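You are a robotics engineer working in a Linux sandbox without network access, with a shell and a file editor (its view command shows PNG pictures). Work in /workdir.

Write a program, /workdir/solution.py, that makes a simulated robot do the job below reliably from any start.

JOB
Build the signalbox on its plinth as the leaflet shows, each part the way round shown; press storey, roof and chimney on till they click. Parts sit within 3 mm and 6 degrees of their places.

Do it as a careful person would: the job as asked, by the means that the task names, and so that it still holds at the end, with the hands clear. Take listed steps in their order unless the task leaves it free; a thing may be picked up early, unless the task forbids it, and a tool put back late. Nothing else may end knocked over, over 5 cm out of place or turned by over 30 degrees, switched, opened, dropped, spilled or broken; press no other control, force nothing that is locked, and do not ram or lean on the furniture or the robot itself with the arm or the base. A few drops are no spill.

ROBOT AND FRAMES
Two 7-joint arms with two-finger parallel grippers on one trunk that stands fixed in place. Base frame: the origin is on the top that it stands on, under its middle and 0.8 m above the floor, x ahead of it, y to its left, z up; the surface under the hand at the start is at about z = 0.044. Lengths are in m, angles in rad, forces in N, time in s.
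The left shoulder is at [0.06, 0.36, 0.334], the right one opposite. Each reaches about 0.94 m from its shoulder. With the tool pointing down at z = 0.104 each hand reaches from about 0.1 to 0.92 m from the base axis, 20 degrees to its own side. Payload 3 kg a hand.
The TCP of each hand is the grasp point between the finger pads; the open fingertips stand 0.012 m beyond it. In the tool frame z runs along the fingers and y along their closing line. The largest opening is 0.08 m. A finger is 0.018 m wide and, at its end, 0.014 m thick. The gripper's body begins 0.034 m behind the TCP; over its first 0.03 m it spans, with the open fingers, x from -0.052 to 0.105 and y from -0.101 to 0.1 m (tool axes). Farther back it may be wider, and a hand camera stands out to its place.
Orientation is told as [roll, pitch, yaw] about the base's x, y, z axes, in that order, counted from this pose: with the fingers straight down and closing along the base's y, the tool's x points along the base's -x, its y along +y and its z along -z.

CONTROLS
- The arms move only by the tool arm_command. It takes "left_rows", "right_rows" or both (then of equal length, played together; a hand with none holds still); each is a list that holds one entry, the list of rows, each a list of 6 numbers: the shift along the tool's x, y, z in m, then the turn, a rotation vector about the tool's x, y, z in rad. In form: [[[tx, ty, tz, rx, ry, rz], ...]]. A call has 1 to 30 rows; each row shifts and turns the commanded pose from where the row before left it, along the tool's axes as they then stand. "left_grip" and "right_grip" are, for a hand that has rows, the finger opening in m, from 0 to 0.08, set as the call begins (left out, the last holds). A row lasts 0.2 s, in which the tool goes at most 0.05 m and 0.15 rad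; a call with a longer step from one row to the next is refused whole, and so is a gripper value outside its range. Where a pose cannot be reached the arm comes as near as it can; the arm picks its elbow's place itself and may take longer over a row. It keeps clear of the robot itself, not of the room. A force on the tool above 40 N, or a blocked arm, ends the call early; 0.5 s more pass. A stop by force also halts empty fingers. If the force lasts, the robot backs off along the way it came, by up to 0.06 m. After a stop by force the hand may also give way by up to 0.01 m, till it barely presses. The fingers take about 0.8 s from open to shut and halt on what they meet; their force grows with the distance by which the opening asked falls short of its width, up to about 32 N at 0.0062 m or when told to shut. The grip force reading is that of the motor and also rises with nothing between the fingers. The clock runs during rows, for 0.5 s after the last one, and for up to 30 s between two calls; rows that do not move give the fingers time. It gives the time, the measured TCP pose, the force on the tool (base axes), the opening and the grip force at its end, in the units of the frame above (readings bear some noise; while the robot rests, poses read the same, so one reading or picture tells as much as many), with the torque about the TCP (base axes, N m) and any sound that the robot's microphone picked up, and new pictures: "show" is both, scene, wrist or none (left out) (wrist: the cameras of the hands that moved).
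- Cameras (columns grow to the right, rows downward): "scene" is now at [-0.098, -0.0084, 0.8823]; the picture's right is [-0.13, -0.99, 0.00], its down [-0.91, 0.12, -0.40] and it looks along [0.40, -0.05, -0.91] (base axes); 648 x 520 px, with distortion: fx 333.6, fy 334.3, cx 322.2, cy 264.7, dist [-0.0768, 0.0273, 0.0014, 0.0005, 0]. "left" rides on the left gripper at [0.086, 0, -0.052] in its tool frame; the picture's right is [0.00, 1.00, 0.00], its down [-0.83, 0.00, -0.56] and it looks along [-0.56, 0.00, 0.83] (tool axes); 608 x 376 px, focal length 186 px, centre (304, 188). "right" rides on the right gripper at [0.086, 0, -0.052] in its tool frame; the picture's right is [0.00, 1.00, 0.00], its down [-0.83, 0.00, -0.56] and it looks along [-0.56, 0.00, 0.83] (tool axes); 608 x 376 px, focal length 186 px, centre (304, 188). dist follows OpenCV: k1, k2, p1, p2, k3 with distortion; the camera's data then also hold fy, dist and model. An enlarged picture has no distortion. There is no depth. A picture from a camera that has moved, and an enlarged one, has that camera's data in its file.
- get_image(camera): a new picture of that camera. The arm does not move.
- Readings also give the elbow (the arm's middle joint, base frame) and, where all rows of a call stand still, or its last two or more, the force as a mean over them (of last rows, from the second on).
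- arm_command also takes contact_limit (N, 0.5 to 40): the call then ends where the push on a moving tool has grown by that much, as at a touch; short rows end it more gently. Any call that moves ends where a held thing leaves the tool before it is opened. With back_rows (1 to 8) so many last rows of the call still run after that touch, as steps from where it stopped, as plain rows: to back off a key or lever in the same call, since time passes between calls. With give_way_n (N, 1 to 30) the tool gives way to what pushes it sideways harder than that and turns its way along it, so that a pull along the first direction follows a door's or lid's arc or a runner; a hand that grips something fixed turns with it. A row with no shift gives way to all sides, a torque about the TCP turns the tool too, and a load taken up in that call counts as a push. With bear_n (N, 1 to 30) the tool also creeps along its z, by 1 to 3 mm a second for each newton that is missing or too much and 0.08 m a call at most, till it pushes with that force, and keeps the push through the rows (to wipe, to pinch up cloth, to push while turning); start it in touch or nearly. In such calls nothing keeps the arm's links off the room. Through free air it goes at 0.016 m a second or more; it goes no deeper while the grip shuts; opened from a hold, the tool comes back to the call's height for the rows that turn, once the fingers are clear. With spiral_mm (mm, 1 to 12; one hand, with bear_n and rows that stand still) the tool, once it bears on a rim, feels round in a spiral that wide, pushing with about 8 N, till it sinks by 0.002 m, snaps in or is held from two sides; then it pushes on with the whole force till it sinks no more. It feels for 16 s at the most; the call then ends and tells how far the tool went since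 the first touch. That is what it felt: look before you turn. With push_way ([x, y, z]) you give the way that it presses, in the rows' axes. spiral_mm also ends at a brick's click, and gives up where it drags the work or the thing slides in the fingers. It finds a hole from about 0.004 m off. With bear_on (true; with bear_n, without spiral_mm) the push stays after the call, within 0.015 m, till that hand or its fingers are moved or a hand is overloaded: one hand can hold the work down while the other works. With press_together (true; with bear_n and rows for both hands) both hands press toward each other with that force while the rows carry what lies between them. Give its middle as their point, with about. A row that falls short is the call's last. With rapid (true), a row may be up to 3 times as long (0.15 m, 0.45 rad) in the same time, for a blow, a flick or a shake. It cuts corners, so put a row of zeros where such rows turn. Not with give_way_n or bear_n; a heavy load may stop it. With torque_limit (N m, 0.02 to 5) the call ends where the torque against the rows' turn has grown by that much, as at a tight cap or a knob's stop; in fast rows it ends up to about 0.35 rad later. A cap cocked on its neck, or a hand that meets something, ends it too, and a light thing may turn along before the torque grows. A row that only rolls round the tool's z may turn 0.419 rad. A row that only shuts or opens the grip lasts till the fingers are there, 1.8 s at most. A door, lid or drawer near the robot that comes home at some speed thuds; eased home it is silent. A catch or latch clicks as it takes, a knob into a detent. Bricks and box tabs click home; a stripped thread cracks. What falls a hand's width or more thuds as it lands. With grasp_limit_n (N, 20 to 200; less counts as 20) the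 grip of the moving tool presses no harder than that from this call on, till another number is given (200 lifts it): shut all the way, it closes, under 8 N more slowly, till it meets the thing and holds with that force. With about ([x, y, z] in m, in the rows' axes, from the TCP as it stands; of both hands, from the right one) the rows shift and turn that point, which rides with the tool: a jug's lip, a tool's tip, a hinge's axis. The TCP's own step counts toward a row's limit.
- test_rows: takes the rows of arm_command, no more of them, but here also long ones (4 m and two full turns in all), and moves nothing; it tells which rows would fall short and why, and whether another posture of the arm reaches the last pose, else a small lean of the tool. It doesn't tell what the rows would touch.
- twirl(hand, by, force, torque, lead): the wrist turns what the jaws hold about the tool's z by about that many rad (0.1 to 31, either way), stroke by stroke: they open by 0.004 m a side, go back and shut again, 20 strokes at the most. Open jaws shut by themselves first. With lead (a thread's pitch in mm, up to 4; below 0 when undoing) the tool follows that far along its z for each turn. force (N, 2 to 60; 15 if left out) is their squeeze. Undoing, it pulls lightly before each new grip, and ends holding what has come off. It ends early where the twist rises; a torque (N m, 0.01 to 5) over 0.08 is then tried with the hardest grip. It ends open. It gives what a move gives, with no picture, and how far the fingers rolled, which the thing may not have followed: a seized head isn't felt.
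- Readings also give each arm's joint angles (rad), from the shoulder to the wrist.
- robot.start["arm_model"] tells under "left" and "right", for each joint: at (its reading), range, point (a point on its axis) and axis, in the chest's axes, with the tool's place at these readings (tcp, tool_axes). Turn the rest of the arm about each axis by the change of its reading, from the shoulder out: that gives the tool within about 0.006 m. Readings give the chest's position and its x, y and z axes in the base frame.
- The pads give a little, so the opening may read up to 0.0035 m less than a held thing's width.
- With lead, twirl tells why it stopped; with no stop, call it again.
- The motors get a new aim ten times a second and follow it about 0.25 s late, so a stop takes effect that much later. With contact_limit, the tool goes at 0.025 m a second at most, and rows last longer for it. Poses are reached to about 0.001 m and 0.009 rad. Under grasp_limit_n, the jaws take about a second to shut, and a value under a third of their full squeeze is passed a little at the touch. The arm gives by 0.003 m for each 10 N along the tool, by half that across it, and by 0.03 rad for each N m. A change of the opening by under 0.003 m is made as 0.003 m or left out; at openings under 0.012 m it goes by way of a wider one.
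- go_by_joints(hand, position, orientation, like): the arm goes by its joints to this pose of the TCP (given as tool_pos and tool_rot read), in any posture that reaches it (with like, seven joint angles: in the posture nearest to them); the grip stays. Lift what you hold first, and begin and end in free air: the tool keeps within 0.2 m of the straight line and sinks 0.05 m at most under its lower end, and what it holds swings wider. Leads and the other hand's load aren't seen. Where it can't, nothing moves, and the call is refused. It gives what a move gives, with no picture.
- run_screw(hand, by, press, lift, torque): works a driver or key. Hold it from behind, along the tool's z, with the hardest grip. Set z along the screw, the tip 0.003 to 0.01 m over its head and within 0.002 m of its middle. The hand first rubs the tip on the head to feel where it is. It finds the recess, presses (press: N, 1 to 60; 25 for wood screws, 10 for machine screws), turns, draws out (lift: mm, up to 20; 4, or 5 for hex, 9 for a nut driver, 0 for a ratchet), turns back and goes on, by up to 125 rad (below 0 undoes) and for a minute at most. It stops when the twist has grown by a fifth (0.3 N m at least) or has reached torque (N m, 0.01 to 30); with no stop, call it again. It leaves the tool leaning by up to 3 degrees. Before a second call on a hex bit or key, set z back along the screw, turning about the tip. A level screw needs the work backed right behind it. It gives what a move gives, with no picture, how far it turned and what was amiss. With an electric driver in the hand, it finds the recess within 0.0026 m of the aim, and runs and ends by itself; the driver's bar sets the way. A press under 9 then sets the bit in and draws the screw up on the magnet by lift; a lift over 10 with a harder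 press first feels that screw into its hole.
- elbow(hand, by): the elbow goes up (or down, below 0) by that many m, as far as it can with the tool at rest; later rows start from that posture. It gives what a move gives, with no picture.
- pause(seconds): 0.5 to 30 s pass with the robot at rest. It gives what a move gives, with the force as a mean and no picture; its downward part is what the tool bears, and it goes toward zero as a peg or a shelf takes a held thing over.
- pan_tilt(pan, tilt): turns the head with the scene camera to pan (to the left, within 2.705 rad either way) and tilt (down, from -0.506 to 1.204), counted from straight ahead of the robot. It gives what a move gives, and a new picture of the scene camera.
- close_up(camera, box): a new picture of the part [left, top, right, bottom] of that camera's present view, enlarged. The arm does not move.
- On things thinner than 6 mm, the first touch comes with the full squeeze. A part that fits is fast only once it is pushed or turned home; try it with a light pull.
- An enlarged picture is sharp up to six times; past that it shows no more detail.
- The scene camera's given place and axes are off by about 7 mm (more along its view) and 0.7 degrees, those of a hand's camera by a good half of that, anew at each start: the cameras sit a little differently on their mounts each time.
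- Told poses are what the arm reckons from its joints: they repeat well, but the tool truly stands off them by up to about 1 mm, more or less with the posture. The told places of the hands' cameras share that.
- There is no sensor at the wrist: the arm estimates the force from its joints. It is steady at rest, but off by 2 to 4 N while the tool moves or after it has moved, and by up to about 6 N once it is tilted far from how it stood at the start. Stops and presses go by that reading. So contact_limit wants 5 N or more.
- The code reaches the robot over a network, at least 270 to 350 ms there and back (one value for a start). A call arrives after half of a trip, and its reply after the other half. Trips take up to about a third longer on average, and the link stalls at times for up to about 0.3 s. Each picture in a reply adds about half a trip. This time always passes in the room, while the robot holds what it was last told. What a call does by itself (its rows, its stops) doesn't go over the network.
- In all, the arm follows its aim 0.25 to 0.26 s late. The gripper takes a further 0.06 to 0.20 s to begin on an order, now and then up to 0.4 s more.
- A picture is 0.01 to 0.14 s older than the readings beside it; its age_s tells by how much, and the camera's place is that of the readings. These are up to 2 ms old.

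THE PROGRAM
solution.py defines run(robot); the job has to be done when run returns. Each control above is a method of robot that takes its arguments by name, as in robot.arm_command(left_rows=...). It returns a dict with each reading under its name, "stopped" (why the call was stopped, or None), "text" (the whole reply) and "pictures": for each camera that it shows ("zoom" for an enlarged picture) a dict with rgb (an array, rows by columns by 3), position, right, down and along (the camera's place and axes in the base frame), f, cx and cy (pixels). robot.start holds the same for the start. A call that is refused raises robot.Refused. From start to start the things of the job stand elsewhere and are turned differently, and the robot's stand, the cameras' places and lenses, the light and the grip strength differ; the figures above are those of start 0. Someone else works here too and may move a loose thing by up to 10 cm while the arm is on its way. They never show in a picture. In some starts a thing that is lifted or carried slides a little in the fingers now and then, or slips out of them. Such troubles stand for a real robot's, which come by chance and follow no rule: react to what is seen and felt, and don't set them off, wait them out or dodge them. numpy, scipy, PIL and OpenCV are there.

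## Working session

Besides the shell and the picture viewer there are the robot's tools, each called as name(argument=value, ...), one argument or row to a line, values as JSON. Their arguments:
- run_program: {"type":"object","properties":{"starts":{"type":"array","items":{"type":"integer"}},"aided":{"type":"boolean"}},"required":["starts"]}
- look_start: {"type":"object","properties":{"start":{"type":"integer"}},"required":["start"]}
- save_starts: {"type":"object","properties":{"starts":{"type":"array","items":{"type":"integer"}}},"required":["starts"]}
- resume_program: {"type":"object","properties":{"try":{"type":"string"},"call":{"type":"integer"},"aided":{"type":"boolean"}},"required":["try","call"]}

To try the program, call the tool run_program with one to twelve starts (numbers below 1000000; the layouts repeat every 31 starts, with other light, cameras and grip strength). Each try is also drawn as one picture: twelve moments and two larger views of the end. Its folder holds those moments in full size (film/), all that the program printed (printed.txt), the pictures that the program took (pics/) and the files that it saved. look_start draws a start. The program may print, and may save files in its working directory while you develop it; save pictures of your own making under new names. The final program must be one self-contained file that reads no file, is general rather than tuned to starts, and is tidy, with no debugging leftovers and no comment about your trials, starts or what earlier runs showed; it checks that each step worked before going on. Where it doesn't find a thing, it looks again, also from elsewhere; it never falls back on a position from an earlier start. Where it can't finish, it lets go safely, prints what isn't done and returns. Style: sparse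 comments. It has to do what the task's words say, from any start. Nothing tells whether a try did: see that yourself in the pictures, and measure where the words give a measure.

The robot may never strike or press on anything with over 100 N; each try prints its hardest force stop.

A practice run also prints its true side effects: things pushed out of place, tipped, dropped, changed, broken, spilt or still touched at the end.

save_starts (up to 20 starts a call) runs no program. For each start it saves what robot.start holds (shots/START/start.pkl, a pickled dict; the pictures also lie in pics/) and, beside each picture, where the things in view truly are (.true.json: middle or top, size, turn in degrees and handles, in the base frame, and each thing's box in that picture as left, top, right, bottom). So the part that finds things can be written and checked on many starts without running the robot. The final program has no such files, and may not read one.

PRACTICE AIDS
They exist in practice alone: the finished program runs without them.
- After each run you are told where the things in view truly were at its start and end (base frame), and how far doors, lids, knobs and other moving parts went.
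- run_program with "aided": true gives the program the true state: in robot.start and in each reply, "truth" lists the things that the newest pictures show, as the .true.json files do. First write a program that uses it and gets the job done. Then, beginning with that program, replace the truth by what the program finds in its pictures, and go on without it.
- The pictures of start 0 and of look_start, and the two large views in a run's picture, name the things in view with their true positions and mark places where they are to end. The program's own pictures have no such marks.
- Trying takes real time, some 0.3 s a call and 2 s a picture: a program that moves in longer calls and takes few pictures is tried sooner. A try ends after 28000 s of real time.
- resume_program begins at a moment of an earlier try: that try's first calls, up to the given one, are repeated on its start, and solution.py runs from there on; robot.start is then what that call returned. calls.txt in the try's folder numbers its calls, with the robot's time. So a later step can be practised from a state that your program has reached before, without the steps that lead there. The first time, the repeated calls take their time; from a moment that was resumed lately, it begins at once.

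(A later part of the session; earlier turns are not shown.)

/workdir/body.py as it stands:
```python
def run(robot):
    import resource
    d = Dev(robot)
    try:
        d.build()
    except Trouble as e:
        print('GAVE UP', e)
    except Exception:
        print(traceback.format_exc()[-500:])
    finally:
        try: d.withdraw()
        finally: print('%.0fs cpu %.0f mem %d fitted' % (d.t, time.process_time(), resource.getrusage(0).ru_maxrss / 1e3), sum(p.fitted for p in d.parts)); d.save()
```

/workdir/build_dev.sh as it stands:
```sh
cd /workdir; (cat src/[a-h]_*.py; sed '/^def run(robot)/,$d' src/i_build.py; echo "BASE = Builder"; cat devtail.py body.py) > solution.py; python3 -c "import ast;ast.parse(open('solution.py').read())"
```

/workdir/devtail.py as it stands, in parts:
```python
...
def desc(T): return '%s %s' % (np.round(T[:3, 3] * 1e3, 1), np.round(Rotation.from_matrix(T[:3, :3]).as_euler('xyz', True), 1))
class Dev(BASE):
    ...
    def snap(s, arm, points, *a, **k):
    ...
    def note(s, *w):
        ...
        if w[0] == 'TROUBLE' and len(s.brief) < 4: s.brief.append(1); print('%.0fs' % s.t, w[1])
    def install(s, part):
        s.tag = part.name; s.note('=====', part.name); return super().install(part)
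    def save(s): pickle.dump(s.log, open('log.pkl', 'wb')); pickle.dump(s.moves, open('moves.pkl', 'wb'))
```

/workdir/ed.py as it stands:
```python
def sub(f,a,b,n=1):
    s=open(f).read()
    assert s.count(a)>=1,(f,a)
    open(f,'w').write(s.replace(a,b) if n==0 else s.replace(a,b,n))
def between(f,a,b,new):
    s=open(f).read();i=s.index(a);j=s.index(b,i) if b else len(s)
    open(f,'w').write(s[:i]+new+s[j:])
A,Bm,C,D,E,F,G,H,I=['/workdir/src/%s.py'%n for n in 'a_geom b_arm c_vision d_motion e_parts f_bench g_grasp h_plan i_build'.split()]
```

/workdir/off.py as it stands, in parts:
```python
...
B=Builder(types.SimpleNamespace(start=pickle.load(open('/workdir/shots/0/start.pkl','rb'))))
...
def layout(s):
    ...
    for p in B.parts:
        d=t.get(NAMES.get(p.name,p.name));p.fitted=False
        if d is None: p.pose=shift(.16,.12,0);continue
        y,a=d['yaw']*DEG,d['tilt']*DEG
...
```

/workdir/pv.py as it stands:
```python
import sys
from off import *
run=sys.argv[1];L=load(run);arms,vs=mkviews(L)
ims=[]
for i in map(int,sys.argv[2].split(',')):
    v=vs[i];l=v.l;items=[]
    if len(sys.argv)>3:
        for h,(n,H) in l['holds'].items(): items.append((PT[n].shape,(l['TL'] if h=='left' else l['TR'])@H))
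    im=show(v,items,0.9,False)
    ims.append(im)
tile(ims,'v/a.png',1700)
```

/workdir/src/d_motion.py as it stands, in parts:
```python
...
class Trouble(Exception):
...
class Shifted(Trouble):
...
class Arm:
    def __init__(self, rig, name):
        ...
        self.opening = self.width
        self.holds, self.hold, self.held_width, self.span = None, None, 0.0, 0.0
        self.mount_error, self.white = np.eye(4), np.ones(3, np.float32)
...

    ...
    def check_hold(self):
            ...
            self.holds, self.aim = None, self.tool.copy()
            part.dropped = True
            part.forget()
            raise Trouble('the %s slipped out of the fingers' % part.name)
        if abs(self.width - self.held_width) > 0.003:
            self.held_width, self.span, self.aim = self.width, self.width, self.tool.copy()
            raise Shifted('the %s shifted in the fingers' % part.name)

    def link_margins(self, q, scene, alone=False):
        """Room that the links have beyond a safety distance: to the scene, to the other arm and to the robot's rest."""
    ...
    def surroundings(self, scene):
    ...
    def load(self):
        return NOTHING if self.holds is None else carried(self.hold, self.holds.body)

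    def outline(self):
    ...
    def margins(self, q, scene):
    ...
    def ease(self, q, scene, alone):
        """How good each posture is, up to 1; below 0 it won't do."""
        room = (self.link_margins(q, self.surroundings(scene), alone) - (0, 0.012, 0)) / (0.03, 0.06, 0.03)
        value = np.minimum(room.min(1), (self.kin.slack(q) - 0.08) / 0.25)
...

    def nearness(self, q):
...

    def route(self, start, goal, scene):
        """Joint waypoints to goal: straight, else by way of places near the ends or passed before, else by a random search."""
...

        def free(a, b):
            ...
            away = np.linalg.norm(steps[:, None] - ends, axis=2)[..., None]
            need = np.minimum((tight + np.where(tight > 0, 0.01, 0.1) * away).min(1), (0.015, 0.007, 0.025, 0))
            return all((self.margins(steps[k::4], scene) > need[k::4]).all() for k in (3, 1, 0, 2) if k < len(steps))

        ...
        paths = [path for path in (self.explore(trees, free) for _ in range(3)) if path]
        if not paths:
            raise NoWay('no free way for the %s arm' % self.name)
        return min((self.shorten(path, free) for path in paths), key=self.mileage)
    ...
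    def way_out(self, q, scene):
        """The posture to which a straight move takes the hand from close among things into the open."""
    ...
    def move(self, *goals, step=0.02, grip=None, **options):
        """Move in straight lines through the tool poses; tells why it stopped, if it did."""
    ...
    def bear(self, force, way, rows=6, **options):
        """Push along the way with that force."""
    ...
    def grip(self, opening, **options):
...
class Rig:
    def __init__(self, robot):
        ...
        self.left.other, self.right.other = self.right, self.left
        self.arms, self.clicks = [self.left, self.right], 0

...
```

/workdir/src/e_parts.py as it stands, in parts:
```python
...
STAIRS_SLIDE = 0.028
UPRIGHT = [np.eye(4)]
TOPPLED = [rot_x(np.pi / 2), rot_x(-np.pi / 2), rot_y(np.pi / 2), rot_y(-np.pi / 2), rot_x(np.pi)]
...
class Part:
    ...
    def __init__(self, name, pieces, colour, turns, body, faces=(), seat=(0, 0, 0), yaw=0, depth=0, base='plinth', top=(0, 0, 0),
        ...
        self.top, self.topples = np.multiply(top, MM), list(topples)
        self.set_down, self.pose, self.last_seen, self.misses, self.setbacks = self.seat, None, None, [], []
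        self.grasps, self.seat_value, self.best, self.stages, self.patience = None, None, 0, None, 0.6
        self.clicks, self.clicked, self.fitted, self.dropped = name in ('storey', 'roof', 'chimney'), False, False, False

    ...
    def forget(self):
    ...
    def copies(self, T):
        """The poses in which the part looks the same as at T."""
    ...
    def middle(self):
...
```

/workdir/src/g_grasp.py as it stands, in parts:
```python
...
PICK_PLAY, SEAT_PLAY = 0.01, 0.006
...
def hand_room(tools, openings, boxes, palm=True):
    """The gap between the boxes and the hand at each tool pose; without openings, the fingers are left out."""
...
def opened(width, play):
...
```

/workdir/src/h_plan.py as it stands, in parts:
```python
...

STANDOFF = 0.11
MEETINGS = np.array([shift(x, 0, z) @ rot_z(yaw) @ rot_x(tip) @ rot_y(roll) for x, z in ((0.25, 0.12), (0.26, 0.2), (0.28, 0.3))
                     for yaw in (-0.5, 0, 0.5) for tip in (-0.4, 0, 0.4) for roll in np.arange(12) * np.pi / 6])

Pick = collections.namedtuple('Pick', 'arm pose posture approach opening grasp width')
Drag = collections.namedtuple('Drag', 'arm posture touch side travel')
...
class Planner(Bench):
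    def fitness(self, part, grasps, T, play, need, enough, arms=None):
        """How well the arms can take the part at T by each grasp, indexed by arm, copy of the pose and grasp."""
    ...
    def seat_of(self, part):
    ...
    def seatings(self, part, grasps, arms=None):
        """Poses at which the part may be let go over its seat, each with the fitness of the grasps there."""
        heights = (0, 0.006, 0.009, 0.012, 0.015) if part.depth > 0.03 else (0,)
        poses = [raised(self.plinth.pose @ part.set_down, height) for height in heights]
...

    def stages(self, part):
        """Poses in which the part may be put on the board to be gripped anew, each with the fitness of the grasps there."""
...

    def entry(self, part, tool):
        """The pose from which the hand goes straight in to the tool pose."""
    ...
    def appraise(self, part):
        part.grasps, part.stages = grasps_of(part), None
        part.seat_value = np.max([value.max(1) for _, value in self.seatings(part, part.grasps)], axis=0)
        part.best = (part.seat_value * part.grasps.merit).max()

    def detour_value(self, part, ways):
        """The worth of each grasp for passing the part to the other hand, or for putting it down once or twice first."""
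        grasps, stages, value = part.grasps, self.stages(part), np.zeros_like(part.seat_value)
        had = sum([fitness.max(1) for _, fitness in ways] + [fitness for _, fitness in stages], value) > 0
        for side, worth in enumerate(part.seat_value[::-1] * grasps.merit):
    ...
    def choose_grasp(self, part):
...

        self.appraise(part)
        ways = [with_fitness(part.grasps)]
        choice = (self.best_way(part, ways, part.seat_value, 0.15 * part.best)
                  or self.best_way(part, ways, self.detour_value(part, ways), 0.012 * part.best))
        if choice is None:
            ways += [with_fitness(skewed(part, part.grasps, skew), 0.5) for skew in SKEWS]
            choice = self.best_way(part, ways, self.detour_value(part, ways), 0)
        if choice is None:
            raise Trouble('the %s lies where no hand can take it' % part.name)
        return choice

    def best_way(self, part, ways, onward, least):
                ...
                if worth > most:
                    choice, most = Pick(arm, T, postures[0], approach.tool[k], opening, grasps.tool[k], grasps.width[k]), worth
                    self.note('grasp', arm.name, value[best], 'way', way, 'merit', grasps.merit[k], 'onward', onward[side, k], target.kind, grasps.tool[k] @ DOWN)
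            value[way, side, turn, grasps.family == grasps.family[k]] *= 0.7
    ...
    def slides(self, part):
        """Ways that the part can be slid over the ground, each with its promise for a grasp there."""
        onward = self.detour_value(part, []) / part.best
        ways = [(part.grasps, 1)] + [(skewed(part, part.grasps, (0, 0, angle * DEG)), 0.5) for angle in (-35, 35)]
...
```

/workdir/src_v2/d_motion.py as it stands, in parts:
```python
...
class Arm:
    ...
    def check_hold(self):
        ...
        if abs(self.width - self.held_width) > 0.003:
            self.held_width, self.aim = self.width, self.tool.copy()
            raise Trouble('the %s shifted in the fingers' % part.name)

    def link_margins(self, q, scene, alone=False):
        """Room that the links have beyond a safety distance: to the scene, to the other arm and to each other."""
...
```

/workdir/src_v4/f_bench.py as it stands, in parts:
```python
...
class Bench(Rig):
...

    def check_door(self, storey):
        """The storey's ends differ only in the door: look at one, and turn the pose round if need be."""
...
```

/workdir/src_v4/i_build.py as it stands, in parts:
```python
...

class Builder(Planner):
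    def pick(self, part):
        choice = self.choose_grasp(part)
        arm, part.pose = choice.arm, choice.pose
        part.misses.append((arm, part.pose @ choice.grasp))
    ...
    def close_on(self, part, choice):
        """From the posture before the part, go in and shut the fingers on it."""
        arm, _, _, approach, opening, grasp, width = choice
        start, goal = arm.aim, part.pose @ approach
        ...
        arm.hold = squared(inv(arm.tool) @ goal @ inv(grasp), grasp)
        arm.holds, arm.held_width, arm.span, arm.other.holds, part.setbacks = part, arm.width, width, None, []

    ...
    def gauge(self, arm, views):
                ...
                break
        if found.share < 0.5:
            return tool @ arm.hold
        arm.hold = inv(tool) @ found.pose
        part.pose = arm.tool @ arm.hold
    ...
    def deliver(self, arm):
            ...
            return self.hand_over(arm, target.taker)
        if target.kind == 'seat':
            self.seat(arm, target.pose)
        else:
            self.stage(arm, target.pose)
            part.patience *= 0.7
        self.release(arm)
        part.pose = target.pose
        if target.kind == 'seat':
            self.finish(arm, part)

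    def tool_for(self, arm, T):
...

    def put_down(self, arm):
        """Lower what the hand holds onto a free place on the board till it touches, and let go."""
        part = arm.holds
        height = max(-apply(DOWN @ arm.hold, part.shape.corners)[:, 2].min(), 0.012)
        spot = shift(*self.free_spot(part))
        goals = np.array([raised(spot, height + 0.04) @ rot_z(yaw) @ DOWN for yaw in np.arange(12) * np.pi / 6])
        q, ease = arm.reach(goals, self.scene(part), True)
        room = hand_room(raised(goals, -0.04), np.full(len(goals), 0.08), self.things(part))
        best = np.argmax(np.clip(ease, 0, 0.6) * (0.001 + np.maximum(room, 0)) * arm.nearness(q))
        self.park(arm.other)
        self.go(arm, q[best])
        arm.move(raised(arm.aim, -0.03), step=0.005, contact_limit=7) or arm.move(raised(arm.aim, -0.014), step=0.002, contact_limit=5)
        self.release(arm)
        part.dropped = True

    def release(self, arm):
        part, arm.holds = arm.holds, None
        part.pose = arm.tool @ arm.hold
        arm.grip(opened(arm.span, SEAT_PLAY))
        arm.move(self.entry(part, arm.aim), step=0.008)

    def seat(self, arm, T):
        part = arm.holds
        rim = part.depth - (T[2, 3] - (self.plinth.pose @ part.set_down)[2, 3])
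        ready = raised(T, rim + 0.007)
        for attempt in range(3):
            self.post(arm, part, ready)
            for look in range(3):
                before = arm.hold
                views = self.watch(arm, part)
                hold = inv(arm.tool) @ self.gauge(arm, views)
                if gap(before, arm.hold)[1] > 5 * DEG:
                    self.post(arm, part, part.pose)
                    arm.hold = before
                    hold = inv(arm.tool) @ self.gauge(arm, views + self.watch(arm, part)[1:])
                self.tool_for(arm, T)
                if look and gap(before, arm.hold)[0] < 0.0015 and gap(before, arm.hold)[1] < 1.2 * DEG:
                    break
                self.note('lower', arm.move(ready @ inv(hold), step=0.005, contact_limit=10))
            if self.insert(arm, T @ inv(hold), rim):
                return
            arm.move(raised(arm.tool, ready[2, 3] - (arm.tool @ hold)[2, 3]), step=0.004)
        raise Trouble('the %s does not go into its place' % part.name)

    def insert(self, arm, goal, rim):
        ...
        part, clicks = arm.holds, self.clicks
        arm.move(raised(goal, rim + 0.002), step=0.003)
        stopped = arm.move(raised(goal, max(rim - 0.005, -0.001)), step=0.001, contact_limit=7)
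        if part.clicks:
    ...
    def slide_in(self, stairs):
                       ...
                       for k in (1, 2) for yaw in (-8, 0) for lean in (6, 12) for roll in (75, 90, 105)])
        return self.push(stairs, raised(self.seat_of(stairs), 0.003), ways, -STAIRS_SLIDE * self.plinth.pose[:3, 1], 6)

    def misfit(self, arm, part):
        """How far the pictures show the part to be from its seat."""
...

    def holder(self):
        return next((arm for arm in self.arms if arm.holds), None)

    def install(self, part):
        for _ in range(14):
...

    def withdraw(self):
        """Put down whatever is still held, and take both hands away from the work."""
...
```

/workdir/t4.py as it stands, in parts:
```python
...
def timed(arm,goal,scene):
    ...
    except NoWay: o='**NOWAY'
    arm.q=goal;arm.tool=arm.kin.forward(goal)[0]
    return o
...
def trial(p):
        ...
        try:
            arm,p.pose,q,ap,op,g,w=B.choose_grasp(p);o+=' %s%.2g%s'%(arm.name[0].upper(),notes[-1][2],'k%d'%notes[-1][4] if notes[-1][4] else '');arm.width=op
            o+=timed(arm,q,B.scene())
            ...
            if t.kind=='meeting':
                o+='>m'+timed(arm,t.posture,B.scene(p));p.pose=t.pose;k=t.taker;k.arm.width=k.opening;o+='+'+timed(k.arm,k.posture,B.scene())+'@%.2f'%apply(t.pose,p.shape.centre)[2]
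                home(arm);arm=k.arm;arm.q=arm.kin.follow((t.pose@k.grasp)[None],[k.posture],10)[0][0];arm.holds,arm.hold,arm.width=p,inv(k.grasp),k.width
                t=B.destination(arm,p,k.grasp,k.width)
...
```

View /workdir/v/a.png

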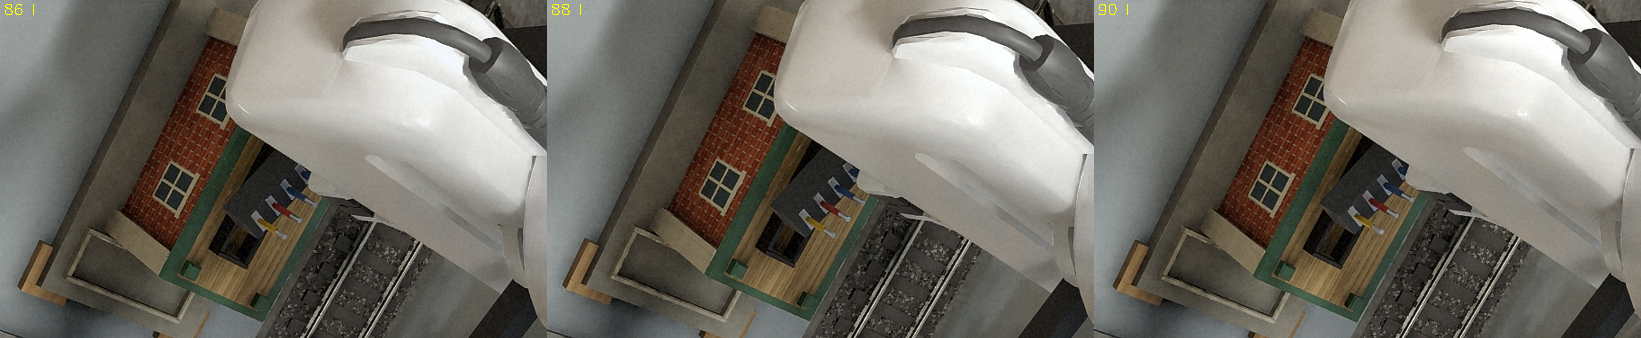

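```bash
cd /workdir; python3 - <<'E'
from ed import *
sub(D,"""(self.link_margins(q, self.surroundings(scene), alone) - (0, 0.012, 0)) / (0.03, 0.06, 0.03)""",
"""(self.link_margins(q, self.surroundings(scene), alone) - (0, 0 if alone else 0.012, 0)) / (0.03, 0.03 if alone else 0.06, 0.03)""")
sub(D,"""            self.held_width, self.span, self.aim = self.width, self.width, self.tool.copy()
            raise Shifted('the %s shifted in the fingers' % part.name)
""","""            self.held_width, self.aim = self.width, self.tool.copy()
            self.is_sure &= abs(self.width - self.span) < 0.003
            raise Shifted('the %s shifted in the fingers' % part.name)
""")
sub(D,"self.holds, self.hold, self.held_width, self.span = None, None, 0.0, 0.0","self.holds, self.hold, self.held_width, self.span, self.is_sure = None, None, 0.0, 0.0, True")
sub(D,"""            part.dropped = True
            part.forget()
""","""            part.dropped = self.rig.shaken = True
            part.forget()
""")
sub(D,"self.arms, self.clicks = [self.left, self.right], 0","self.arms, self.clicks, self.shaken = [self.left, self.right], 0, False")
sub(D,"""        return NOTHING if self.holds is None else carried(self.hold, self.holds.body)
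""","""        if self.holds is None:
            return NOTHING
        if self.is_sure:
            return carried(self.hold, self.holds.body)
        size = self.holds.shape.radius / MM
        return np.array([solid((-size, size), (-0.5 * size, 0.5 * size), (0, 12 + 1.5 * size))])
""")
sub(E,"""self.clicks, self.clicked, self.fitted, self.dropped = name in ('storey', 'roof', 'chimney'), False, False, False""",
"""self.clicks, self.tries = name in ('storey', 'roof', 'chimney'), 0
        self.clicked = self.fitted = self.dropped = self.aside = False""")
# planner
sub(H,"""        heights = (0, 0.006""","""        if part.aside:
            return [(T, self.fitness(part, grasps, T, SEAT_PLAY, 0.001, 0.007, arms)) for T in self.stage_poses(part)]
        heights = (0, 0.006""")
sub(H,'''"""Poses at which the part may be let go over its seat, each with the fitness of the grasps there."""''','''"""Poses at which the part may be let go, over its seat or out of the way, each with the fitness of the grasps there."""''')
between(H,"    def stages(self, part):","    def entry(",'''    def stage_poses(self, part):
        """Poses in which the part may be put on the board to be gripped anew."""
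        lying = max(UPRIGHT + TOPPLED, key=lambda rest: rest[2, :3] @ part.pose[2, :3])
        rests = [rest for rest in UPRIGHT + TOPPLED if (rest is lying or rest is UPRIGHT[0]) and is_steady(part.shape, rest)]
        spot, things = shift(*self.free_spot(part)), self.things(part)
        poses = [spot @ rot_z(yaw) @ resting(part.shape, rest) for rest in rests
                 for yaw in np.arange(0, 2 * np.pi / (part.turns if rest is UPRIGHT[0] else 1), np.pi / 4)]
        return [T for T in poses if separation(carried(T[None], part.body), things)[0] > 0.008]

''')
sub(H,"""        grasps, stages, value = part.grasps, self.stages(part), np.zeros_like(part.seat_value)
""","""        grasps, value = part.grasps, np.zeros_like(part.seat_value)
        stages = [(T, self.fitness(part, grasps, T, PICK_PLAY, 0.002, 0.007).max(1)) for T in self.stage_poses(part)]
""")
sub(H,"""        if choice is None:
            raise Trouble('the %s lies where no hand can take it' % part.name)
        return choice
""","""        return choice
""")
sub(H,"""        part.seat_value = np.max([value.max(1) for _, value in self.seatings(part, part.grasps)], axis=0)
""","""        part.seat_value = np.zeros((2, len(part.grasps.tool)))
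        for _, value in self.seatings(part, part.grasps):
            part.seat_value = np.maximum(part.seat_value, value.max(1))
""")
sub(H,"onward = self.detour_value(part, []) / part.best","onward = self.detour_value(part, []) / (part.best + 0.01)")
open(H,'a').write('''
    def obstacle(self, part):
        """A loose part without which this one could be taken, if there is one."""
        for other in self.neighbours(part)[:3]:
            if self.stage_poses(other) and other.tries < 3:
                T, other.pose = other.pose, None
                choice = self.choose_grasp(part)
                other.pose = T
                if choice:
                    return other
        return None
''')
sub(F,"    def check_door(self",'''    def neighbours(self, part):
        """The loose parts around this one, the nearest first."""
        loose = [other for other in self.parts if other is not part and other.pose is not None and not other.fitted]
        apart = {other: np.linalg.norm(other.middle() - part.middle()) for other in loose}
        return sorted((other for other in loose if apart[other] < 0.24), key=apart.get)

    def nearest_arm(self, part):
        return min(self.arms, key=lambda arm: np.linalg.norm(arm.tool[:3, 3] - part.middle()))

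    def review(self, part):
        """Make sure that the loose parts around this one still lie where they were seen."""
        others = self.neighbours(part)
        view = others and self.snap(self.nearest_arm(part), np.vstack([other.outline() for other in others]))
        for other in others:
            shown = view.behind(self.things(other))
            if shown.shows(apply(other.pose, other.shape.spots)).mean() > 0.7:
                seen = Sighting(other, other.pose, [shown], [0.003] * 2 + [0.0015] * 3, self.random)
                self.note('review', other.name, seen.merit())
                if seen.merit() < 0.4:
                    with contextlib.suppress(Trouble):
                        self.locate(other)

    def check_door(self''')
# builder
sub(I,"""    def pick(self, part):
        choice = self.choose_grasp(part)
""","""    def pick(self, part, choice):
""")
sub(I,"arm.holds, arm.held_width, arm.span, arm.other.holds, part.setbacks = part, arm.width, width, None, []",
"arm.holds, arm.held_width, arm.span, arm.is_sure = part, arm.width, width, True\n        arm.other.holds, part.setbacks = None, []")
sub(I,"""        if found.share < 0.5:
            return tool @ arm.hold
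""","""        if found.share < 0.55:
            if len(views) > 1 and found.seen > 100:
                arm.is_sure = False
                raise Shifted('the %s hangs askew in the fingers' % part.name)
            return tool @ arm.hold
""")
sub(I,"""        if target.kind == 'seat':
            self.seat(arm, target.pose)
        else:
            self.stage(arm, target.pose)
            part.patience *= 0.7
        self.release(arm)
        part.pose = target.pose
        if target.kind == 'seat':
            self.finish(arm, part)
""","""        if target.kind == 'seat' and not part.aside:
            self.seat(arm, target.pose)
            self.release(arm, target.pose)
            self.finish(arm, part)
        else:
            self.stage(arm, target.pose)
            self.release(arm, target.pose)
            part.patience *= 0.7
""")
between(I,"    def put_down(self, arm):","    def seat(self",'''    def put_down(self, arm):
        """Lower what the hand holds onto a free place on the board till it touches, and let go."""
        part = arm.holds
        self.lift(arm)
        hang = -apply(DOWN @ arm.hold, part.shape.corners)[:, 2].min() if arm.is_sure else part.shape.radius
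        above, below = max(hang, 0.012) + (0.04 if arm.is_sure else 0.03 + 0.6 * hang), max(hang, 0.016)
        goals = np.array([shift(*self.free_spot(part)) @ rot_z(yaw) @ DOWN for yaw in np.arange(12) * np.pi / 6])
        q, ease = arm.reach(raised(goals, above), self.scene(part), True)
        room = hand_room(raised(goals, below), np.full(len(goals), 0.08), self.things(part))
        best = np.argmax(np.clip(ease, 0, 0.6) * (0.001 + np.maximum(room, 0)) * arm.nearness(q))
        self.park(arm.other)
        self.go(arm, q[best])
        if not arm.move(raised(goals[best], below + 0.01), step=0.004, contact_limit=6):
            arm.move(raised(goals[best], below - 0.003), step=0.002, contact_limit=5)
        self.release(arm, arm.tool @ arm.hold)
        part.dropped = self.shaken = True

    def release(self, arm, T):
        part, arm.holds = arm.holds, None
        part.pose, part.aside = arm.tool @ arm.hold, False
        arm.grip(opened(arm.span, SEAT_PLAY) if arm.is_sure else opened(arm.span, 0.03))
        back = self.entry(part, arm.aim) if arm.is_sure else raised(arm.aim, 0.06)
        part.pose = T
        arm.move(back, step=0.008)

    def drag(self, part):
        choice = self.choose_drag(part)
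        if choice is None:
            raise Trouble('the %s lies where no hand can take it' % part.name)
        arm, posture, touch, side, travel = choice
        self.park(arm.other)
        arm.grip(0)
        self.go(arm, posture)
        if not arm.move(shift(*0.005 * side) @ touch, step=0.005, contact_limit=8):
            if side is UP:
                arm.bear(4, -UP, 4)
                arm.move(shift(*travel) @ arm.aim, step=0.005, bear_n=4, push_way=(-arm.aim[2, :3]).tolist())
                arm.aim = arm.tool.copy()
            else:
                arm.move(touch, shift(*travel) @ touch, step=0.004, contact_limit=10)
            part.pose, part.dropped = shift(*(arm.tool - touch)[:2, 3]) @ part.pose, True
        arm.move(shift(*0.005 * side) @ arm.aim, shift(*0.005 * side) @ arm.aim @ shift(z=-0.04), step=0.006)

''')
sub(I,"""        arm.move(raised(goal, rim + 0.002), step=0.003)
        stopped""","""        if arm.move(raised(goal, rim + 0.002), step=0.003, contact_limit=12):
            return False
        stopped""")
sub(I,"""            arm.move(raised(arm.tool, ready[2, 3] - (arm.tool @ hold)[2, 3]), step=0.004)
""","""            arm.move(raised(arm.tool, max(ready[2, 3] - (arm.tool @ hold)[2, 3], 0.005)), step=0.004)
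""")
between(I,"    def misfit(self","    def holder(",'''    def seat_near(self, part):
        return min(part.copies(self.seat_of(part)), key=lambda twin: gap(twin, part.pose)[1])

    def misfit(self, part):
        """How far the part is from its seat: sideways, upward and in its turn."""
        centre = shift(*part.shape.centre)
        error = offset(self.seat_near(part) @ centre, part.pose @ centre)
        return np.array([np.linalg.norm(error[:2]), error[2], np.linalg.norm(error[3:] * (1, 1, part.turns <= 4))])

    def inspect(self, arm, part):
        """Measure where the part stands in or over its seat."""
        seat = self.seat_near(part)
        if not self.posts:
            self.post(arm, part, seat)
        views = self.watch(arm, part)
        way, reach = (-self.plinth.pose[:3, 1], STAIRS_SLIDE) if part.name == 'stairs' else (UP, part.depth)
        short = standing_at(np.outer(np.arange(0.002, reach + MM, 0.002), way)) @ seat
        guesses = [seat, part.pose, *short[np.argsort(-likeness(part.shape, short, views, 0.0015, 300))[:4]]]
        fits = [fit(part.shape, T, views, prior=(T, within(0.7, 1))) for T in guesses]
        merits = [likeness(part.shape, found.pose[None], views, 0.0008, 400)[0] + 0.5 * found.share for found in fits]
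        found = fits[np.argmax(merits) if max(merits) > merits[0] + 0.02 else 0]
        part.pose = found.pose
        self.note('misfit', found.share, found.seen, self.misfit(part) / (MM, MM, DEG), np.array(merits))
        if found.share < 0.5 and not part.clicked:
            raise Trouble('the %s is not seen in its place' % part.name)

    def finish(self, arm, part):
        """Bring a part that has been let go at its seat right home."""
        if part.name == 'stairs' and self.misfit(part)[0] > SNUG[0]:
            arm = self.slide_in(part)
        for attempt in range(3):
            self.inspect(arm, part)
            error = self.misfit(part)
            if part.clicked or (error < SNUG).all() and (attempt == 2 or not part.clicks):
                part.pose, part.fitted = self.seat_of(part), True
                return
            if attempt < 2 and error[0] < SNUG[0]:
                arm = self.press(part, max(error[1], 0) + 0.002)
            elif attempt < 2 and part.name == 'stairs' and abs(apply(inv(self.seat_of(part)), part.pose[:3, 3])[0]) < 0.003:
                arm = self.slide_in(part)
            else:
                break
        raise Trouble('the %s does not sit right' % part.name)

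''')
sub(I,"""        return self.push(stairs, raised(self.seat_of(stairs), 0.003), ways, -STAIRS_SLIDE * self.plinth.pose[:3, 1], 6)
""","""        arm = self.push(stairs, raised(self.seat_of(stairs), 0.003), ways, -STAIRS_SLIDE * self.plinth.pose[:3, 1], 6)
        stairs.pose = self.seat_of(stairs)
        return arm
""")
sub(I,"class Builder(Planner):","SNUG = np.array([2.5 * MM, 1.8 * MM, 3 * DEG])\n\n\nclass Builder(Planner):")
between(I,"    def install(self, part):","    def withdraw(",'''    def advance(self, part):
        """One attempt to bring the part, or else what a hand still holds, a step on."""
        arm = self.holder()
        if arm and not arm.is_sure:
            return self.put_down(arm)
        if arm:
            self.gauge(arm, [self.own_view(arm)])
            return self.deliver(arm)
        self.locate(part)
        if part.tries > 1 and (self.misfit(part) < SNUG).all():
            self.posts = []
            return self.finish(self.nearest_arm(part), part)
        self.review(part)
        if part.name == 'storey':
            self.check_door(part)
        choice = self.choose_grasp(part)
        if choice:
            return self.deliver(self.pick(part, choice))
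        obstacle = None if part.aside else self.obstacle(part)
        if obstacle is None:
            return self.drag(part)
        obstacle.aside, obstacle.tries = True, obstacle.tries + 1
        return self.advance(obstacle)

    def next_part(self):
        """The first part that isn't in place; after a fall, those that stand loosely on the floor are looked at again."""
        storey = self.named['storey']
        if self.shaken and not self.holder():
            self.shaken = False
            if storey.pose is None or self.misfit(storey)[0] > 0.05:
                self.named['heater'].fitted = self.named['lever frame'].fitted = False
        return next((part for part in self.parts if not part.fitted), None)

    def build(self):
        for _ in range(2):
            with contextlib.suppress(Trouble):
                self.survey()
                break
        else:
            self.survey()
        for part in iter(self.next_part, None):
            part.tries, part.aside = part.tries + 1, False
            if part.tries > 25:
                raise Trouble('the %s would not go into its place' % part.name)
            try:
                self.advance(part)
            except Shifted as trouble:
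                self.note('TROUBLE', trouble)
                del part.setbacks[-1:]
            except Trouble as trouble:
                self.note('TROUBLE', trouble)

''')
sub('/workdir/devtail.py',"""    def install(s, part):
        s.tag = part.name; s.note('=====', part.name); return super().install(part)""","""    def advance(s, part):
        if s.tag != part.name: s.tag = part.name; s.note('=====', part.name)
        return super().advance(part)""")
sub('/workdir/t4.py',"arm,p.pose,q,ap,op,g,w=B.choose_grasp(p);","""c=B.choose_grasp(p)
            if not c:
                ob=B.obstacle(p)
                if ob: ob.aside=True;o+=' {'+trial(ob)+'}';ob.aside=False;continue
                d=B.choose_drag(p)
                if not d: raise Trouble()
                o+=' drag'+d.arm.name[0];p.pose=shift(*d.travel)@p.pose;continue
            arm,p.pose,q,ap,op,g,w=c;""")
sub('/workdir/t4.py',"    arm.q=goal;","    else: arm.trail=arm.trail[-6:]+P\n    arm.q=goal;")
E
python3 t4.py "[1]" lever roof & python3 t4.py "[17,10]" chim stai; wait
```

```text
1 lever {stair L0.47>se [4s]} L0.062>se [25s]|roof L0.7>se [2s]
17 chimn R0.0093k8F>st(1.9m) L0.34>se [40s]|stair L0.1>st R0.27**NOWAY>se**NOWAY [20s]
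10 chimn L0.03**NOWAY>st L0.34>se [27s]|stair R0.17>st L0.13>se [15s]
```

```bash
cd /workdir; cat > t16.py <<'E'
import t4
from t4 import *
def timed(arm,goal,scene):
    s,e=arm.way_out(arm.q,scene),arm.way_out(goal,scene)
    try: P=arm.route(s,e,scene);o=''
    except NoWay:
        o='**NOWAY';print(arm.name,np.round(s,2),np.round(e,2),np.round(goal,2),'\n',np.round(arm.margins(np.array([s,e,goal]),scene),3),desc(arm.kin.forward(e)[0]@DOWN))
        pickle.dump((arm.name,s,e,scene,arm.width,arm.holds and arm.holds.name,arm.hold),open('nw%d_%d.pkl'%(S,arm.holds is not None),'wb'))
    else: arm.trail=arm.trail[-6:]+P
    arm.q=goal;arm.tool=arm.kin.forward(goal)[0]
    return o
t4.timed=timed
S=int(sys.argv[1]);layout(S)
for p in B.parts:
    if any(k in p.name for k in sys.argv[2:]): print(trial(p))
    p.pose=B.seat_of(p)
E
python3 t16.py 17 chim stai & python3 t16.py 10 chim; wait
```

```text
chimn L0.03>st L0.34>se [33s]
chimn R0.0093k8>st L0.34>se [50s]
right [ 0.   -0.75  0.    1.6   0.    2.    0.  ] [ 0.78  1.26  0.88  1.25 -0.79  2.1   0.2 ] [ 0.78  1.26  0.88  1.25 -0.79  2.1   0.2 ] 
 [[0.03  0.204 0.414 0.302]
 [0.012 0.031 0.017 0.023]
 [0.012 0.031 0.017 0.023]] [219.2 137.3  58.3] [ 0. 60. 90.]
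right [ 0.69  1.2   0.9   1.41 -0.78  2.05  0.24] [ 0.3   0.6   1.01  2.47 -1.78  1.32 -0.49] [ 0.26  0.62  0.94  2.42 -1.88  1.27 -0.53] 
 [[0.014 0.032 0.023 0.027]
 [0.012 0.038 0.065 0.143]
 [0.003 0.068 0.092 0.173]] [280.   56.7  89.2] [   0.     53.32 -180.  ]
stair L0.1>st R0.27**NOWAY>se**NOWAY [24s]
```

```bash
cd /workdir; python3 - <<'E'
from ed import *
sub(D,"    def route(self, start, goal, scene):","    def route(self, start, goal, scene, berth=(0.015, 0.007, 0.025, 0)):")
sub(D,"""np.minimum((tight + np.where(tight > 0, 0.01, 0.1) * away).min(1), (0.015, 0.007, 0.025, 0))""","""np.minimum((tight + np.where(tight > 0, 0.01, 0.1) * away).min(1), berth)""")
sub(D,"""        if not paths:
            raise""","""        if not paths and berth[2]:
            return self.route(start, goal, scene, (0.008, 0.004, 0, 0))
        if not paths:
            raise""")
E
(python3 t4.py "range(0,31,2)" > o0.txt 2>&1 &) ; (python3 t4.py "range(1,31,2)" > o1.txt 2>&1 &) ; for r in runs/*; do grep -H "found .*blind" $r/notes.txt 2>/dev/null| grep -v "\[ *-\?0\.[0-9]* *-\?0\.[0-9]* " | cut -c1-150; done | head; cat body_drop.py
```

```text
runs/013_start36/notes.txt:[60 134s p23] found long blind wall [496.3 266.    7.5] [-0.1 -4.3 90.2] off truth [-0.8  3.7 -6.6] [0.95 0.71]
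runs/013_start36/notes.txt:[92 193s p32] found long blind wall [456.2  73.9  23.1] [  1.4  -0.3 -90. ] off truth [ 0.5 -4.9 -0.9] [0.89 0.88]
runs/019_start40/notes.txt:[89 228s p29] found long blind wall [375.9  59.8  16. ] [-90.4   0.1  87.7] off truth [-0.  -1.  -0.3] [0.76 0.96]
runs/019_start40/notes.txt:[214 692s p59] found long blind wall [375.6  58.6  15.9] [-90.    0.   87.8] off truth [-0.4 -1.2 -0.1] [0.97 0.96]
runs/019_start40/notes.txt:[235 753s p62] found long blind wall [375.5  58.9  15.7] [-89.9   0.   87.9] off truth [-0.5 -1.  -0.3] [0.98 0.96]
class Drop(Dev):
    plan = {}
    def deliver(s, arm):
        part = arm.holds
        if part.name in s.plan:
            x, y, z, tilt = s.plan.pop(part.name); s.lift(arm)
            T = shift(x, y, z) @ rot_x(tilt * DEG) @ rot_y(tilt * DEG / 2) @ shift(*-arm.tool[:3, 3]) @ arm.tool
            s.go(arm, arm.reach([T], s.scene(part))[0][0])
            arm.holds = None; part.pose = arm.tool @ arm.hold; arm.grip(arm.width + 0.015); part.forget(); part.dropped = True
            raise Trouble('test drop')
        return super().deliver(arm)
def run(robot):
    d = Drop(robot)
    d.plan = {'long blind wall': (0.33, 0.03, 0.11, 15), 'short blind wall': (0.33, 0.03, 0.11, 15)}
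    try:
        d.survey()
        for p in d.parts[:2]: d.install(p)
    except Trouble as e:
        print('GAVE UP', e)
    except Exception:
        print(traceback.format_exc()[-500:])
    finally:
        print('%.0fs cpu %.0f fitted' % (d.t, time.process_time()), sum(p.fitted for p in d.parts)); d.save()
```

```bash
cd /workdir; python3 pv.py 019_start40 27,28,57,58,60,61
```

```text
(no output)
```

View /workdir/v/a.png

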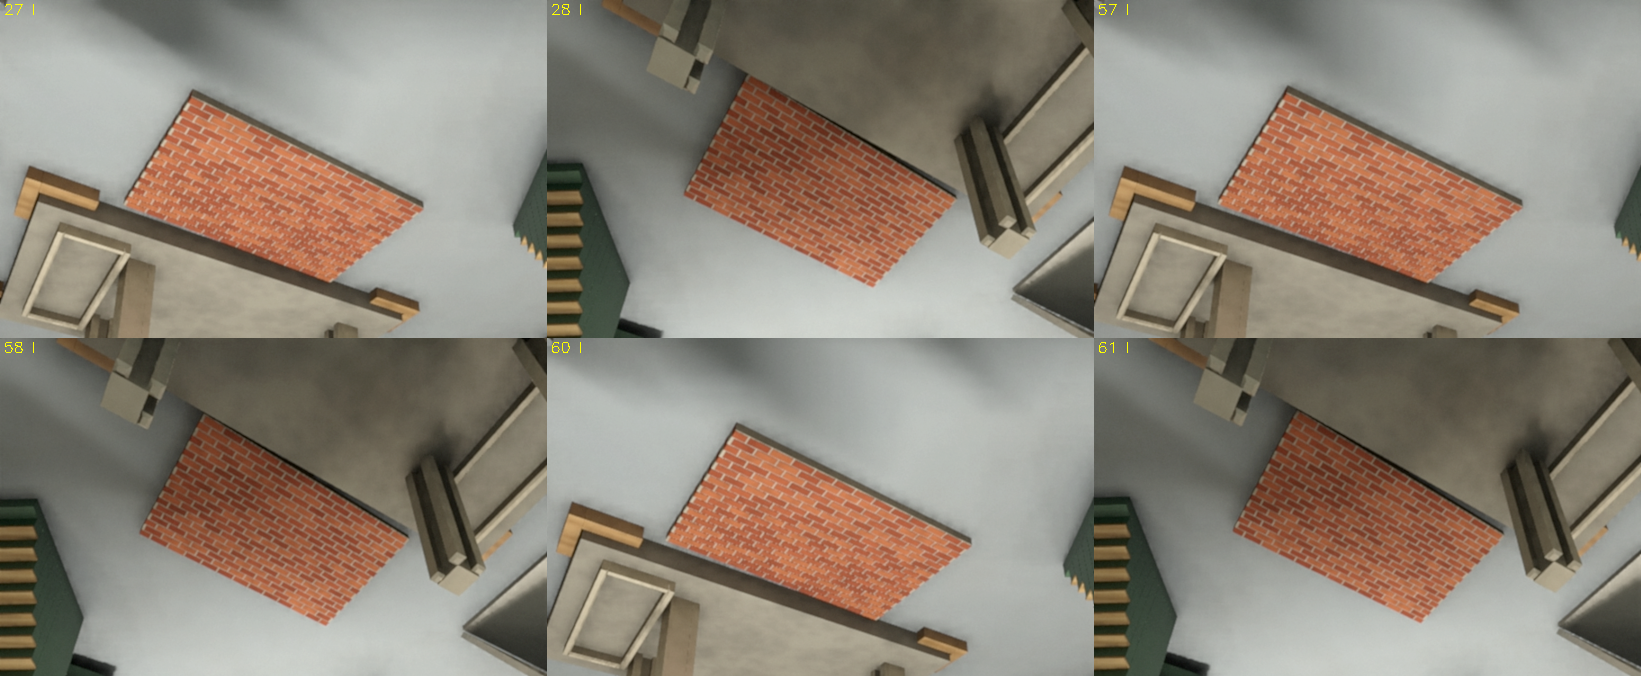

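```bash
cd /workdir; cat > body_drop.py <<'E'
class Drop(Dev):
    plan = ()
    def deliver(s, arm):
        part = arm.holds
        if part.name in s.plan:
            s.plan.remove(part.name); s.lift(arm); s.park(arm.other)
            if 'blind' in part.name and s.peek:
                s.peek = False
                Ts = [shift(.3, .05, .25) @ rot_x(-80 * DEG * (1 if arm is s.left else -1)) @ rot_z(a) @ DOWN for a in np.arange(4) * np.pi / 2]
                q, e = arm.reach(Ts, s.scene(part)); keep = arm.tool.copy(); s.go(arm, q[e.argmax()]); s.tag = 'bottom'
                s.look(arm.other, apply(part.pose, np.array([(x, 0, -.002) for x in np.linspace(-.02, .02, 9)])), 0.22, (50, 62, 72), 2, s.things(), margin=0.03)
                s.park(arm.other); s.tag = part.name
            else: keep = arm.tool.copy()
            for _ in range(30):
                u = s.rng.uniform(0.2, 0.95); p = (1 - u) * keep[:3, 3] + u * s.seat_of(part)[:3, 3]; p[2] = s.rng.uniform(0.07, 0.2)
                T = shift(*p) @ pose(turn=s.rng.normal(0, 0.2, 3)) @ shift(*-keep[:3, 3]) @ keep
                q, e = arm.reach([T], s.scene(part))
                if e[0] > 0.2 and arm.margins(q[0], s.scene(part))[0, 0] > 0.015: break
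            s.go(arm, q[0])
            arm.holds = None; part.pose = arm.tool @ arm.hold; arm.grip(arm.width + 0.012); part.forget(); part.dropped = s.shaken = True
            raise Trouble('test drop %s %s' % (part.name, np.round(p, 2)))
        return super().deliver(arm)
    def advance(s, part):
        if part.tries > 9: raise KeyError('too many tries: ' + part.name)
        return super().advance(part)
def run(robot):
    d = Drop(robot)
    d.rng = np.random.default_rng(int(1e4 * np.abs(d.left.q).sum() + robot.start['pictures']['left']['rgb'].sum()))
    d.plan = [d.parts[k].name for k in d.rng.permutation(11)[:PLAN]]; d.peek = True
    print(d.plan)
    try:
        d.build()
    except Trouble as e:
        print('GAVE UP', e)
    except Exception:
        print(traceback.format_exc()[-300:])
    finally:
        print('%.0fs cpu %.0f fitted' % (d.t, time.process_time()), sum(p.fitted for p in d.parts)); d.save()
PLAN = 6
E
cp body_drop.py body.py; sh build_dev.sh; sleep 560; cat o0.txt o1.txt | wc -l
```

```text
20
```

```bash
cd /workdir; sleep 500; cat o0.txt o1.txt | wc -l
```

```text
31
```

```bash
cd /workdir; cat o0.txt o1.txt | sort -n | python3 -c "
import sys,re
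for l in sys.stdin:
    s,r=l.split(' ',1)
    keep=[re.sub(r' \[\d+s\]','',x.strip()) for x in r.split('|') if '**' in x or '{' in x or 'drag' in x or re.search(r'k\d|[LR]0\.0[0-4]|m\)',x) or x.count('>')>2]
    print(s,' | '.join(keep))
"
```

```text
0 chimn R0.21F>se(2.3m) | stair L0.077>st R0.27>se(2.0m)
1 heate R0.28F>se(1.4m) | lever {stair L0.47>se} L0.062>se(1.0m) | chimn R0.14>se(1.1m)
2 heate R0.4F>se(2.2m) | chimn L0.35>se(0.9m)
3 floor L0.014F>se | heate L0.58>se(1.1m) | chimn L0.35>se(1.0m)
4 heate L0.58>se(1.9m) | chimn R0.034F>se(2.2m)
5 chimn R0.17>se(1.0m)
6 chimn L0.038>st L0.34>se | stair R0.098>m(1.5m)F+F@0.12>seF
7 heate L0.58>se(1.0m) | chimn L0.31>se(1.2m)
8 lever R0.25F>se(2.3m) | chimn R0.23F>se(2.1m)F | stair L0.017>st R0.14>m+F@0.30>se
9 heate L0.58>se(1.1m)
10 chimn L0.03>st L0.34>se
11 chimn L0.24>se(0.9m)
12 heate L0.58>se(1.1m)
13 
14 chimn R0.19F>se(2.2m)F
15 heate R0.45F>se(1.9m) | lever L0.013>m+@0.30>se | chimn R0.013F>se | stair R0.0085F>st L0.16>st L0.16>st L0.16>st
16 lever R0.24F>se(1.9m) | chimn R0.035F>mF+@0.30>se
17 chimn R0.0093k8F>st(2.3m) L0.34>se | stair L0.1>st R0.27>se(2.4m)
18 chimn R0.08F>se(0.9m)
19 chimn R0.0065k9F>se
20 chimn L0.35>se(0.9m)
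21 heate L0.58>se(1.0m) | chimn R0.16F>se(2.3m)F
22 heate L0.58>se(1.0m) | chimn R0.067F>se(2.1m)
23 heate L0.66>se(2.2m) | chimn L0.049>st L0.34>se
24 chimn R0.14F>se(1.6m)F
25 heate R0.41F>se(2.3m) | lever L0.0013k6>se | chimn L0.049>st L0.34>se
26 heate L0.58>se(0.8m) | lever L0.21k5>se | chimn R0.035F>st R0.35>se
27 lever R0.039F>se(0.8m) | chimn R0.031F>se(2.3m)
28 floor {store R0.89>se} L0.047F>se | chimn L0.32>se(1.9m)
29 heate R0.39F>se(2.3m) | chimn R0.019F>m+@0.20>se | stair L0.13>se(0.9m)
30 lever L5.2e-05k5>st L0.032>seF | chimn R0.12F>se(0.9m)
```

```bash
cd /workdir; python3 - <<'E'
from ed import *
sub(H,"'arm pose posture approach opening grasp width')","'arm pose posture approach opening grasp width value', defaults=[1])")
sub(H,"opening, grasps.tool[k], grasps.width[k]), worth\n","opening, grasps.tool[k], grasps.width[k], value[best]), worth\n")
sub(H,"                if choice:\n                    return other","                if choice and choice.value > 2 * DOUBTFUL:\n                    return other")
sub(H,"STANDOFF = 0.11\n","STANDOFF, DOUBTFUL = 0.11, 0.004\n")
sub(I,"arm, _, _, approach, opening, grasp, width = choice","arm, _, _, approach, opening, grasp, width, _ = choice")
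between(I,"        choice = self.choose_grasp(part)\n        if choice:","    def next_part(",'''        choice = self.choose_grasp(part)
        if choice is None or choice.value < DOUBTFUL:
            obstacle = None if part.aside else self.obstacle(part)
            if obstacle:
                obstacle.aside, obstacle.tries = True, obstacle.tries + 1
                return self.advance(obstacle)
            drag = (choice is None or part.tries % 3) and self.choose_drag(part)
            if drag:
                return self.drag(part, drag)
            choice = choice and self.choose_grasp(part)
        if choice is None:
            raise Trouble('the %s lies where no hand can take it' % part.name)
        return self.deliver(self.pick(part, choice))

''')
sub(I,"""    def drag(self, part):
        choice = self.choose_drag(part)
        if choice is None:
            raise Trouble('the %s lies where no hand can take it' % part.name)
""","""    def drag(self, part, choice):
""")
between('/workdir/t4.py',"            if not c:","            arm,p.pose","""            if not c or c.value<DOUBTFUL:
                ob=None if p.aside else B.obstacle(p)
                if ob: ob.aside=True;o+=' {'+trial(ob)+'}';ob.aside=False;continue
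                d=B.choose_drag(p)
                if d: o+=' drag'+d.arm.name[0]+str(np.round(d.travel[:2]*1e3))+'top'*(d.side is UP);p.pose=shift(*d.travel)@p.pose;continue
                c=B.choose_grasp(p)
                if not c: raise Trouble()
""")
sub('/workdir/t4.py',"arm,p.pose,q,ap,op,g,w=c;","arm,p.pose,q,ap,op,g,w,_=c;")
sub('/workdir/t4.py',"        p.pose=t.pose\n","        p.pose=t.pose;p.patience*=0.7\n")
E
python3 t4.py "[30,25]" lever & python3 t4.py "[15,19]" stai chim; wait; sh build_dev.sh
```

```text
15 chimn R0.013F>se [24s]|stair R0.0085F>st L0.11>st L0.078>st L0.07>st [28s]
30 lever dragl[ 2. 90.]top L0.019>st R0.11>mF+@0.20>se [86s]
19 chimn R0.0065k9F>se [33s]|stair L0.14>m+@0.30>seF [8s]
25 lever {stair L0.65>se [5s]} R0.024F>se(0.8m) [25s]
```

```bash
cd /workdir; cat > t17.py <<'E'
from t4 import *
layout(15)
for p in B.parts[:-1]: p.pose=B.seat_of(p)
p=B.parts[-1]
od=B.destination
def dest(arm,part,g,w):
    t=od(arm,part,g,w);print('   dest',arm.name,desc(g@DOWN),round(w*1e3),t.kind,round(t.worth,3),t.kind and desc(t.pose));return t
B.destination=dest
oc=B.choose_grasp
def cg(p):
    print('at',desc(p.pose));c=oc(p);print('stages',[(int(T[2,2]+.5),round(w,2)) for T,w in p.stages or []],'best',p.best);return c
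B.choose_grasp=cg
print(trial(p))
E
python3 t17.py | cut -c1-230 | tail -24
```

```text
at [ 184. -302.   -0.] [   0.    0. -179.]
   dest right [-3.1 12.7 50.2] [  0. -15.   0.] 41 stage 0.058 [269.2  40.3  14. ] [   0.    0. -135.]
stages [(1, np.float64(0.16)), (1, np.float64(0.16)), (1, np.float64(0.16)), (1, np.float64(0.16)), (1, np.float64(0.27)), (1, np.float64(0.25)), (1, np.float64(0.16)), (1, np.float64(0.27))] best 0.5237954599364856
   dest right [-3.1 12.7 50.2] [  0. -15.   0.] 41 stage 0.058 [269.2  40.3  14. ] [   0.    0. -135.]
at [269.2  40.3  14. ] [   0.    0. -135.]
   dest left [ 0.   0.  43.5] [  0.  -0. -90.] 22 stage 0.106 [269.2  40.3  14. ] [   0.    0. -135.]
stages [(1, np.float64(0.14)), (1, np.float64(0.14)), (1, np.float64(0.14)), (1, np.float64(0.14)), (1, np.float64(0.27)), (1, np.float64(0.25)), (1, np.float64(0.11)), (1, np.float64(0.27))] best 0.5237954599364856
   dest left [ 0.   0.  43.5] [  0.  -0. -90.] 22 stage 0.106 [269.2  40.3  14. ] [   0.    0. -135.]
at [269.2  40.3  14. ] [   0.    0. -135.]
   dest left [ 0.   0.  43.5] [  0.  -0. -90.] 22 stage 0.074 [269.2  40.3  14. ] [   0.    0. -135.]
stages [(1, np.float64(0.14)), (1, np.float64(0.14)), (1, np.float64(0.14)), (1, np.float64(0.14)), (1, np.float64(0.27)), (1, np.float64(0.25)), (1, np.float64(0.08)), (1, np.float64(0.27))] best 0.5237954599364856
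   dest left [ 0.   0.  43.5] [  0.  -0. -90.] 22 stage 0.074 [269.2  40.3  14. ] [   0.    0. -135.]
at [269.2  40.3  14. ] [   0.    0. -135.]
   dest left [ 0.   4.4 44.5] [  0.  -6. -90.] 22 stage 0.052 [269.2  40.3  14. ] [   0.    0. -135.]
stages [(1, np.float64(0.14)), (1, np.float64(0.14)), (1, np.float64(0.14)), (1, np.float64(0.14)), (1, np.float64(0.27)), (1, np.float64(0.25)), (1, np.float64(0.08)), (1, np.float64(0.27))] best 0.5237954599364856
   dest left [ 0.   4.4 44.5] [  0.  -6. -90.] 22 stage 0.051 [269.2  40.3  14. ] [   0.    0. -135.]
stair R0.0085F>st L0.11>st L0.078>st L0.07>st [28s]
```

```bash
cd /workdir; python3 - <<'E'
from ed import *
sub(H,"""        return [T for T in poses if separation(carried(T[None], part.body), things)[0] > 0.008]
""","""        return [T for T in poses if separation(carried(T[None], part.body), things)[0] > 0.008
                and not any(np.abs(part.copies(T) - former).max((1, 2)).min() < 0.15 and gap(T, former)[0] < 0.04 for former in part.stays)]
""")
sub(H,"        self.appraise(part)\n        ways","        part.stays = part.stays[-3:] + [part.pose]\n        self.appraise(part)\n        ways")
sub(E,"self.set_down, self.pose, self.last_seen, self.misses, self.setbacks = self.seat, None, None, [], []","self.set_down, self.pose, self.last_seen = self.seat, None, None\n        self.misses, self.setbacks, self.stays = [], [], []")
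sub('/workdir/off.py',"p.fitted=False\n","p.fitted=False;p.stays=[];p.patience=0.6\n")
E
python3 t4.py "[15,8]" stai; sh build_dev.sh
```

```text
15 stair R0.0085F>st L0.11>st L0.27>seF [24s]
8 stair L0.017>st R0.14>m+F@0.30>se [23s]
```

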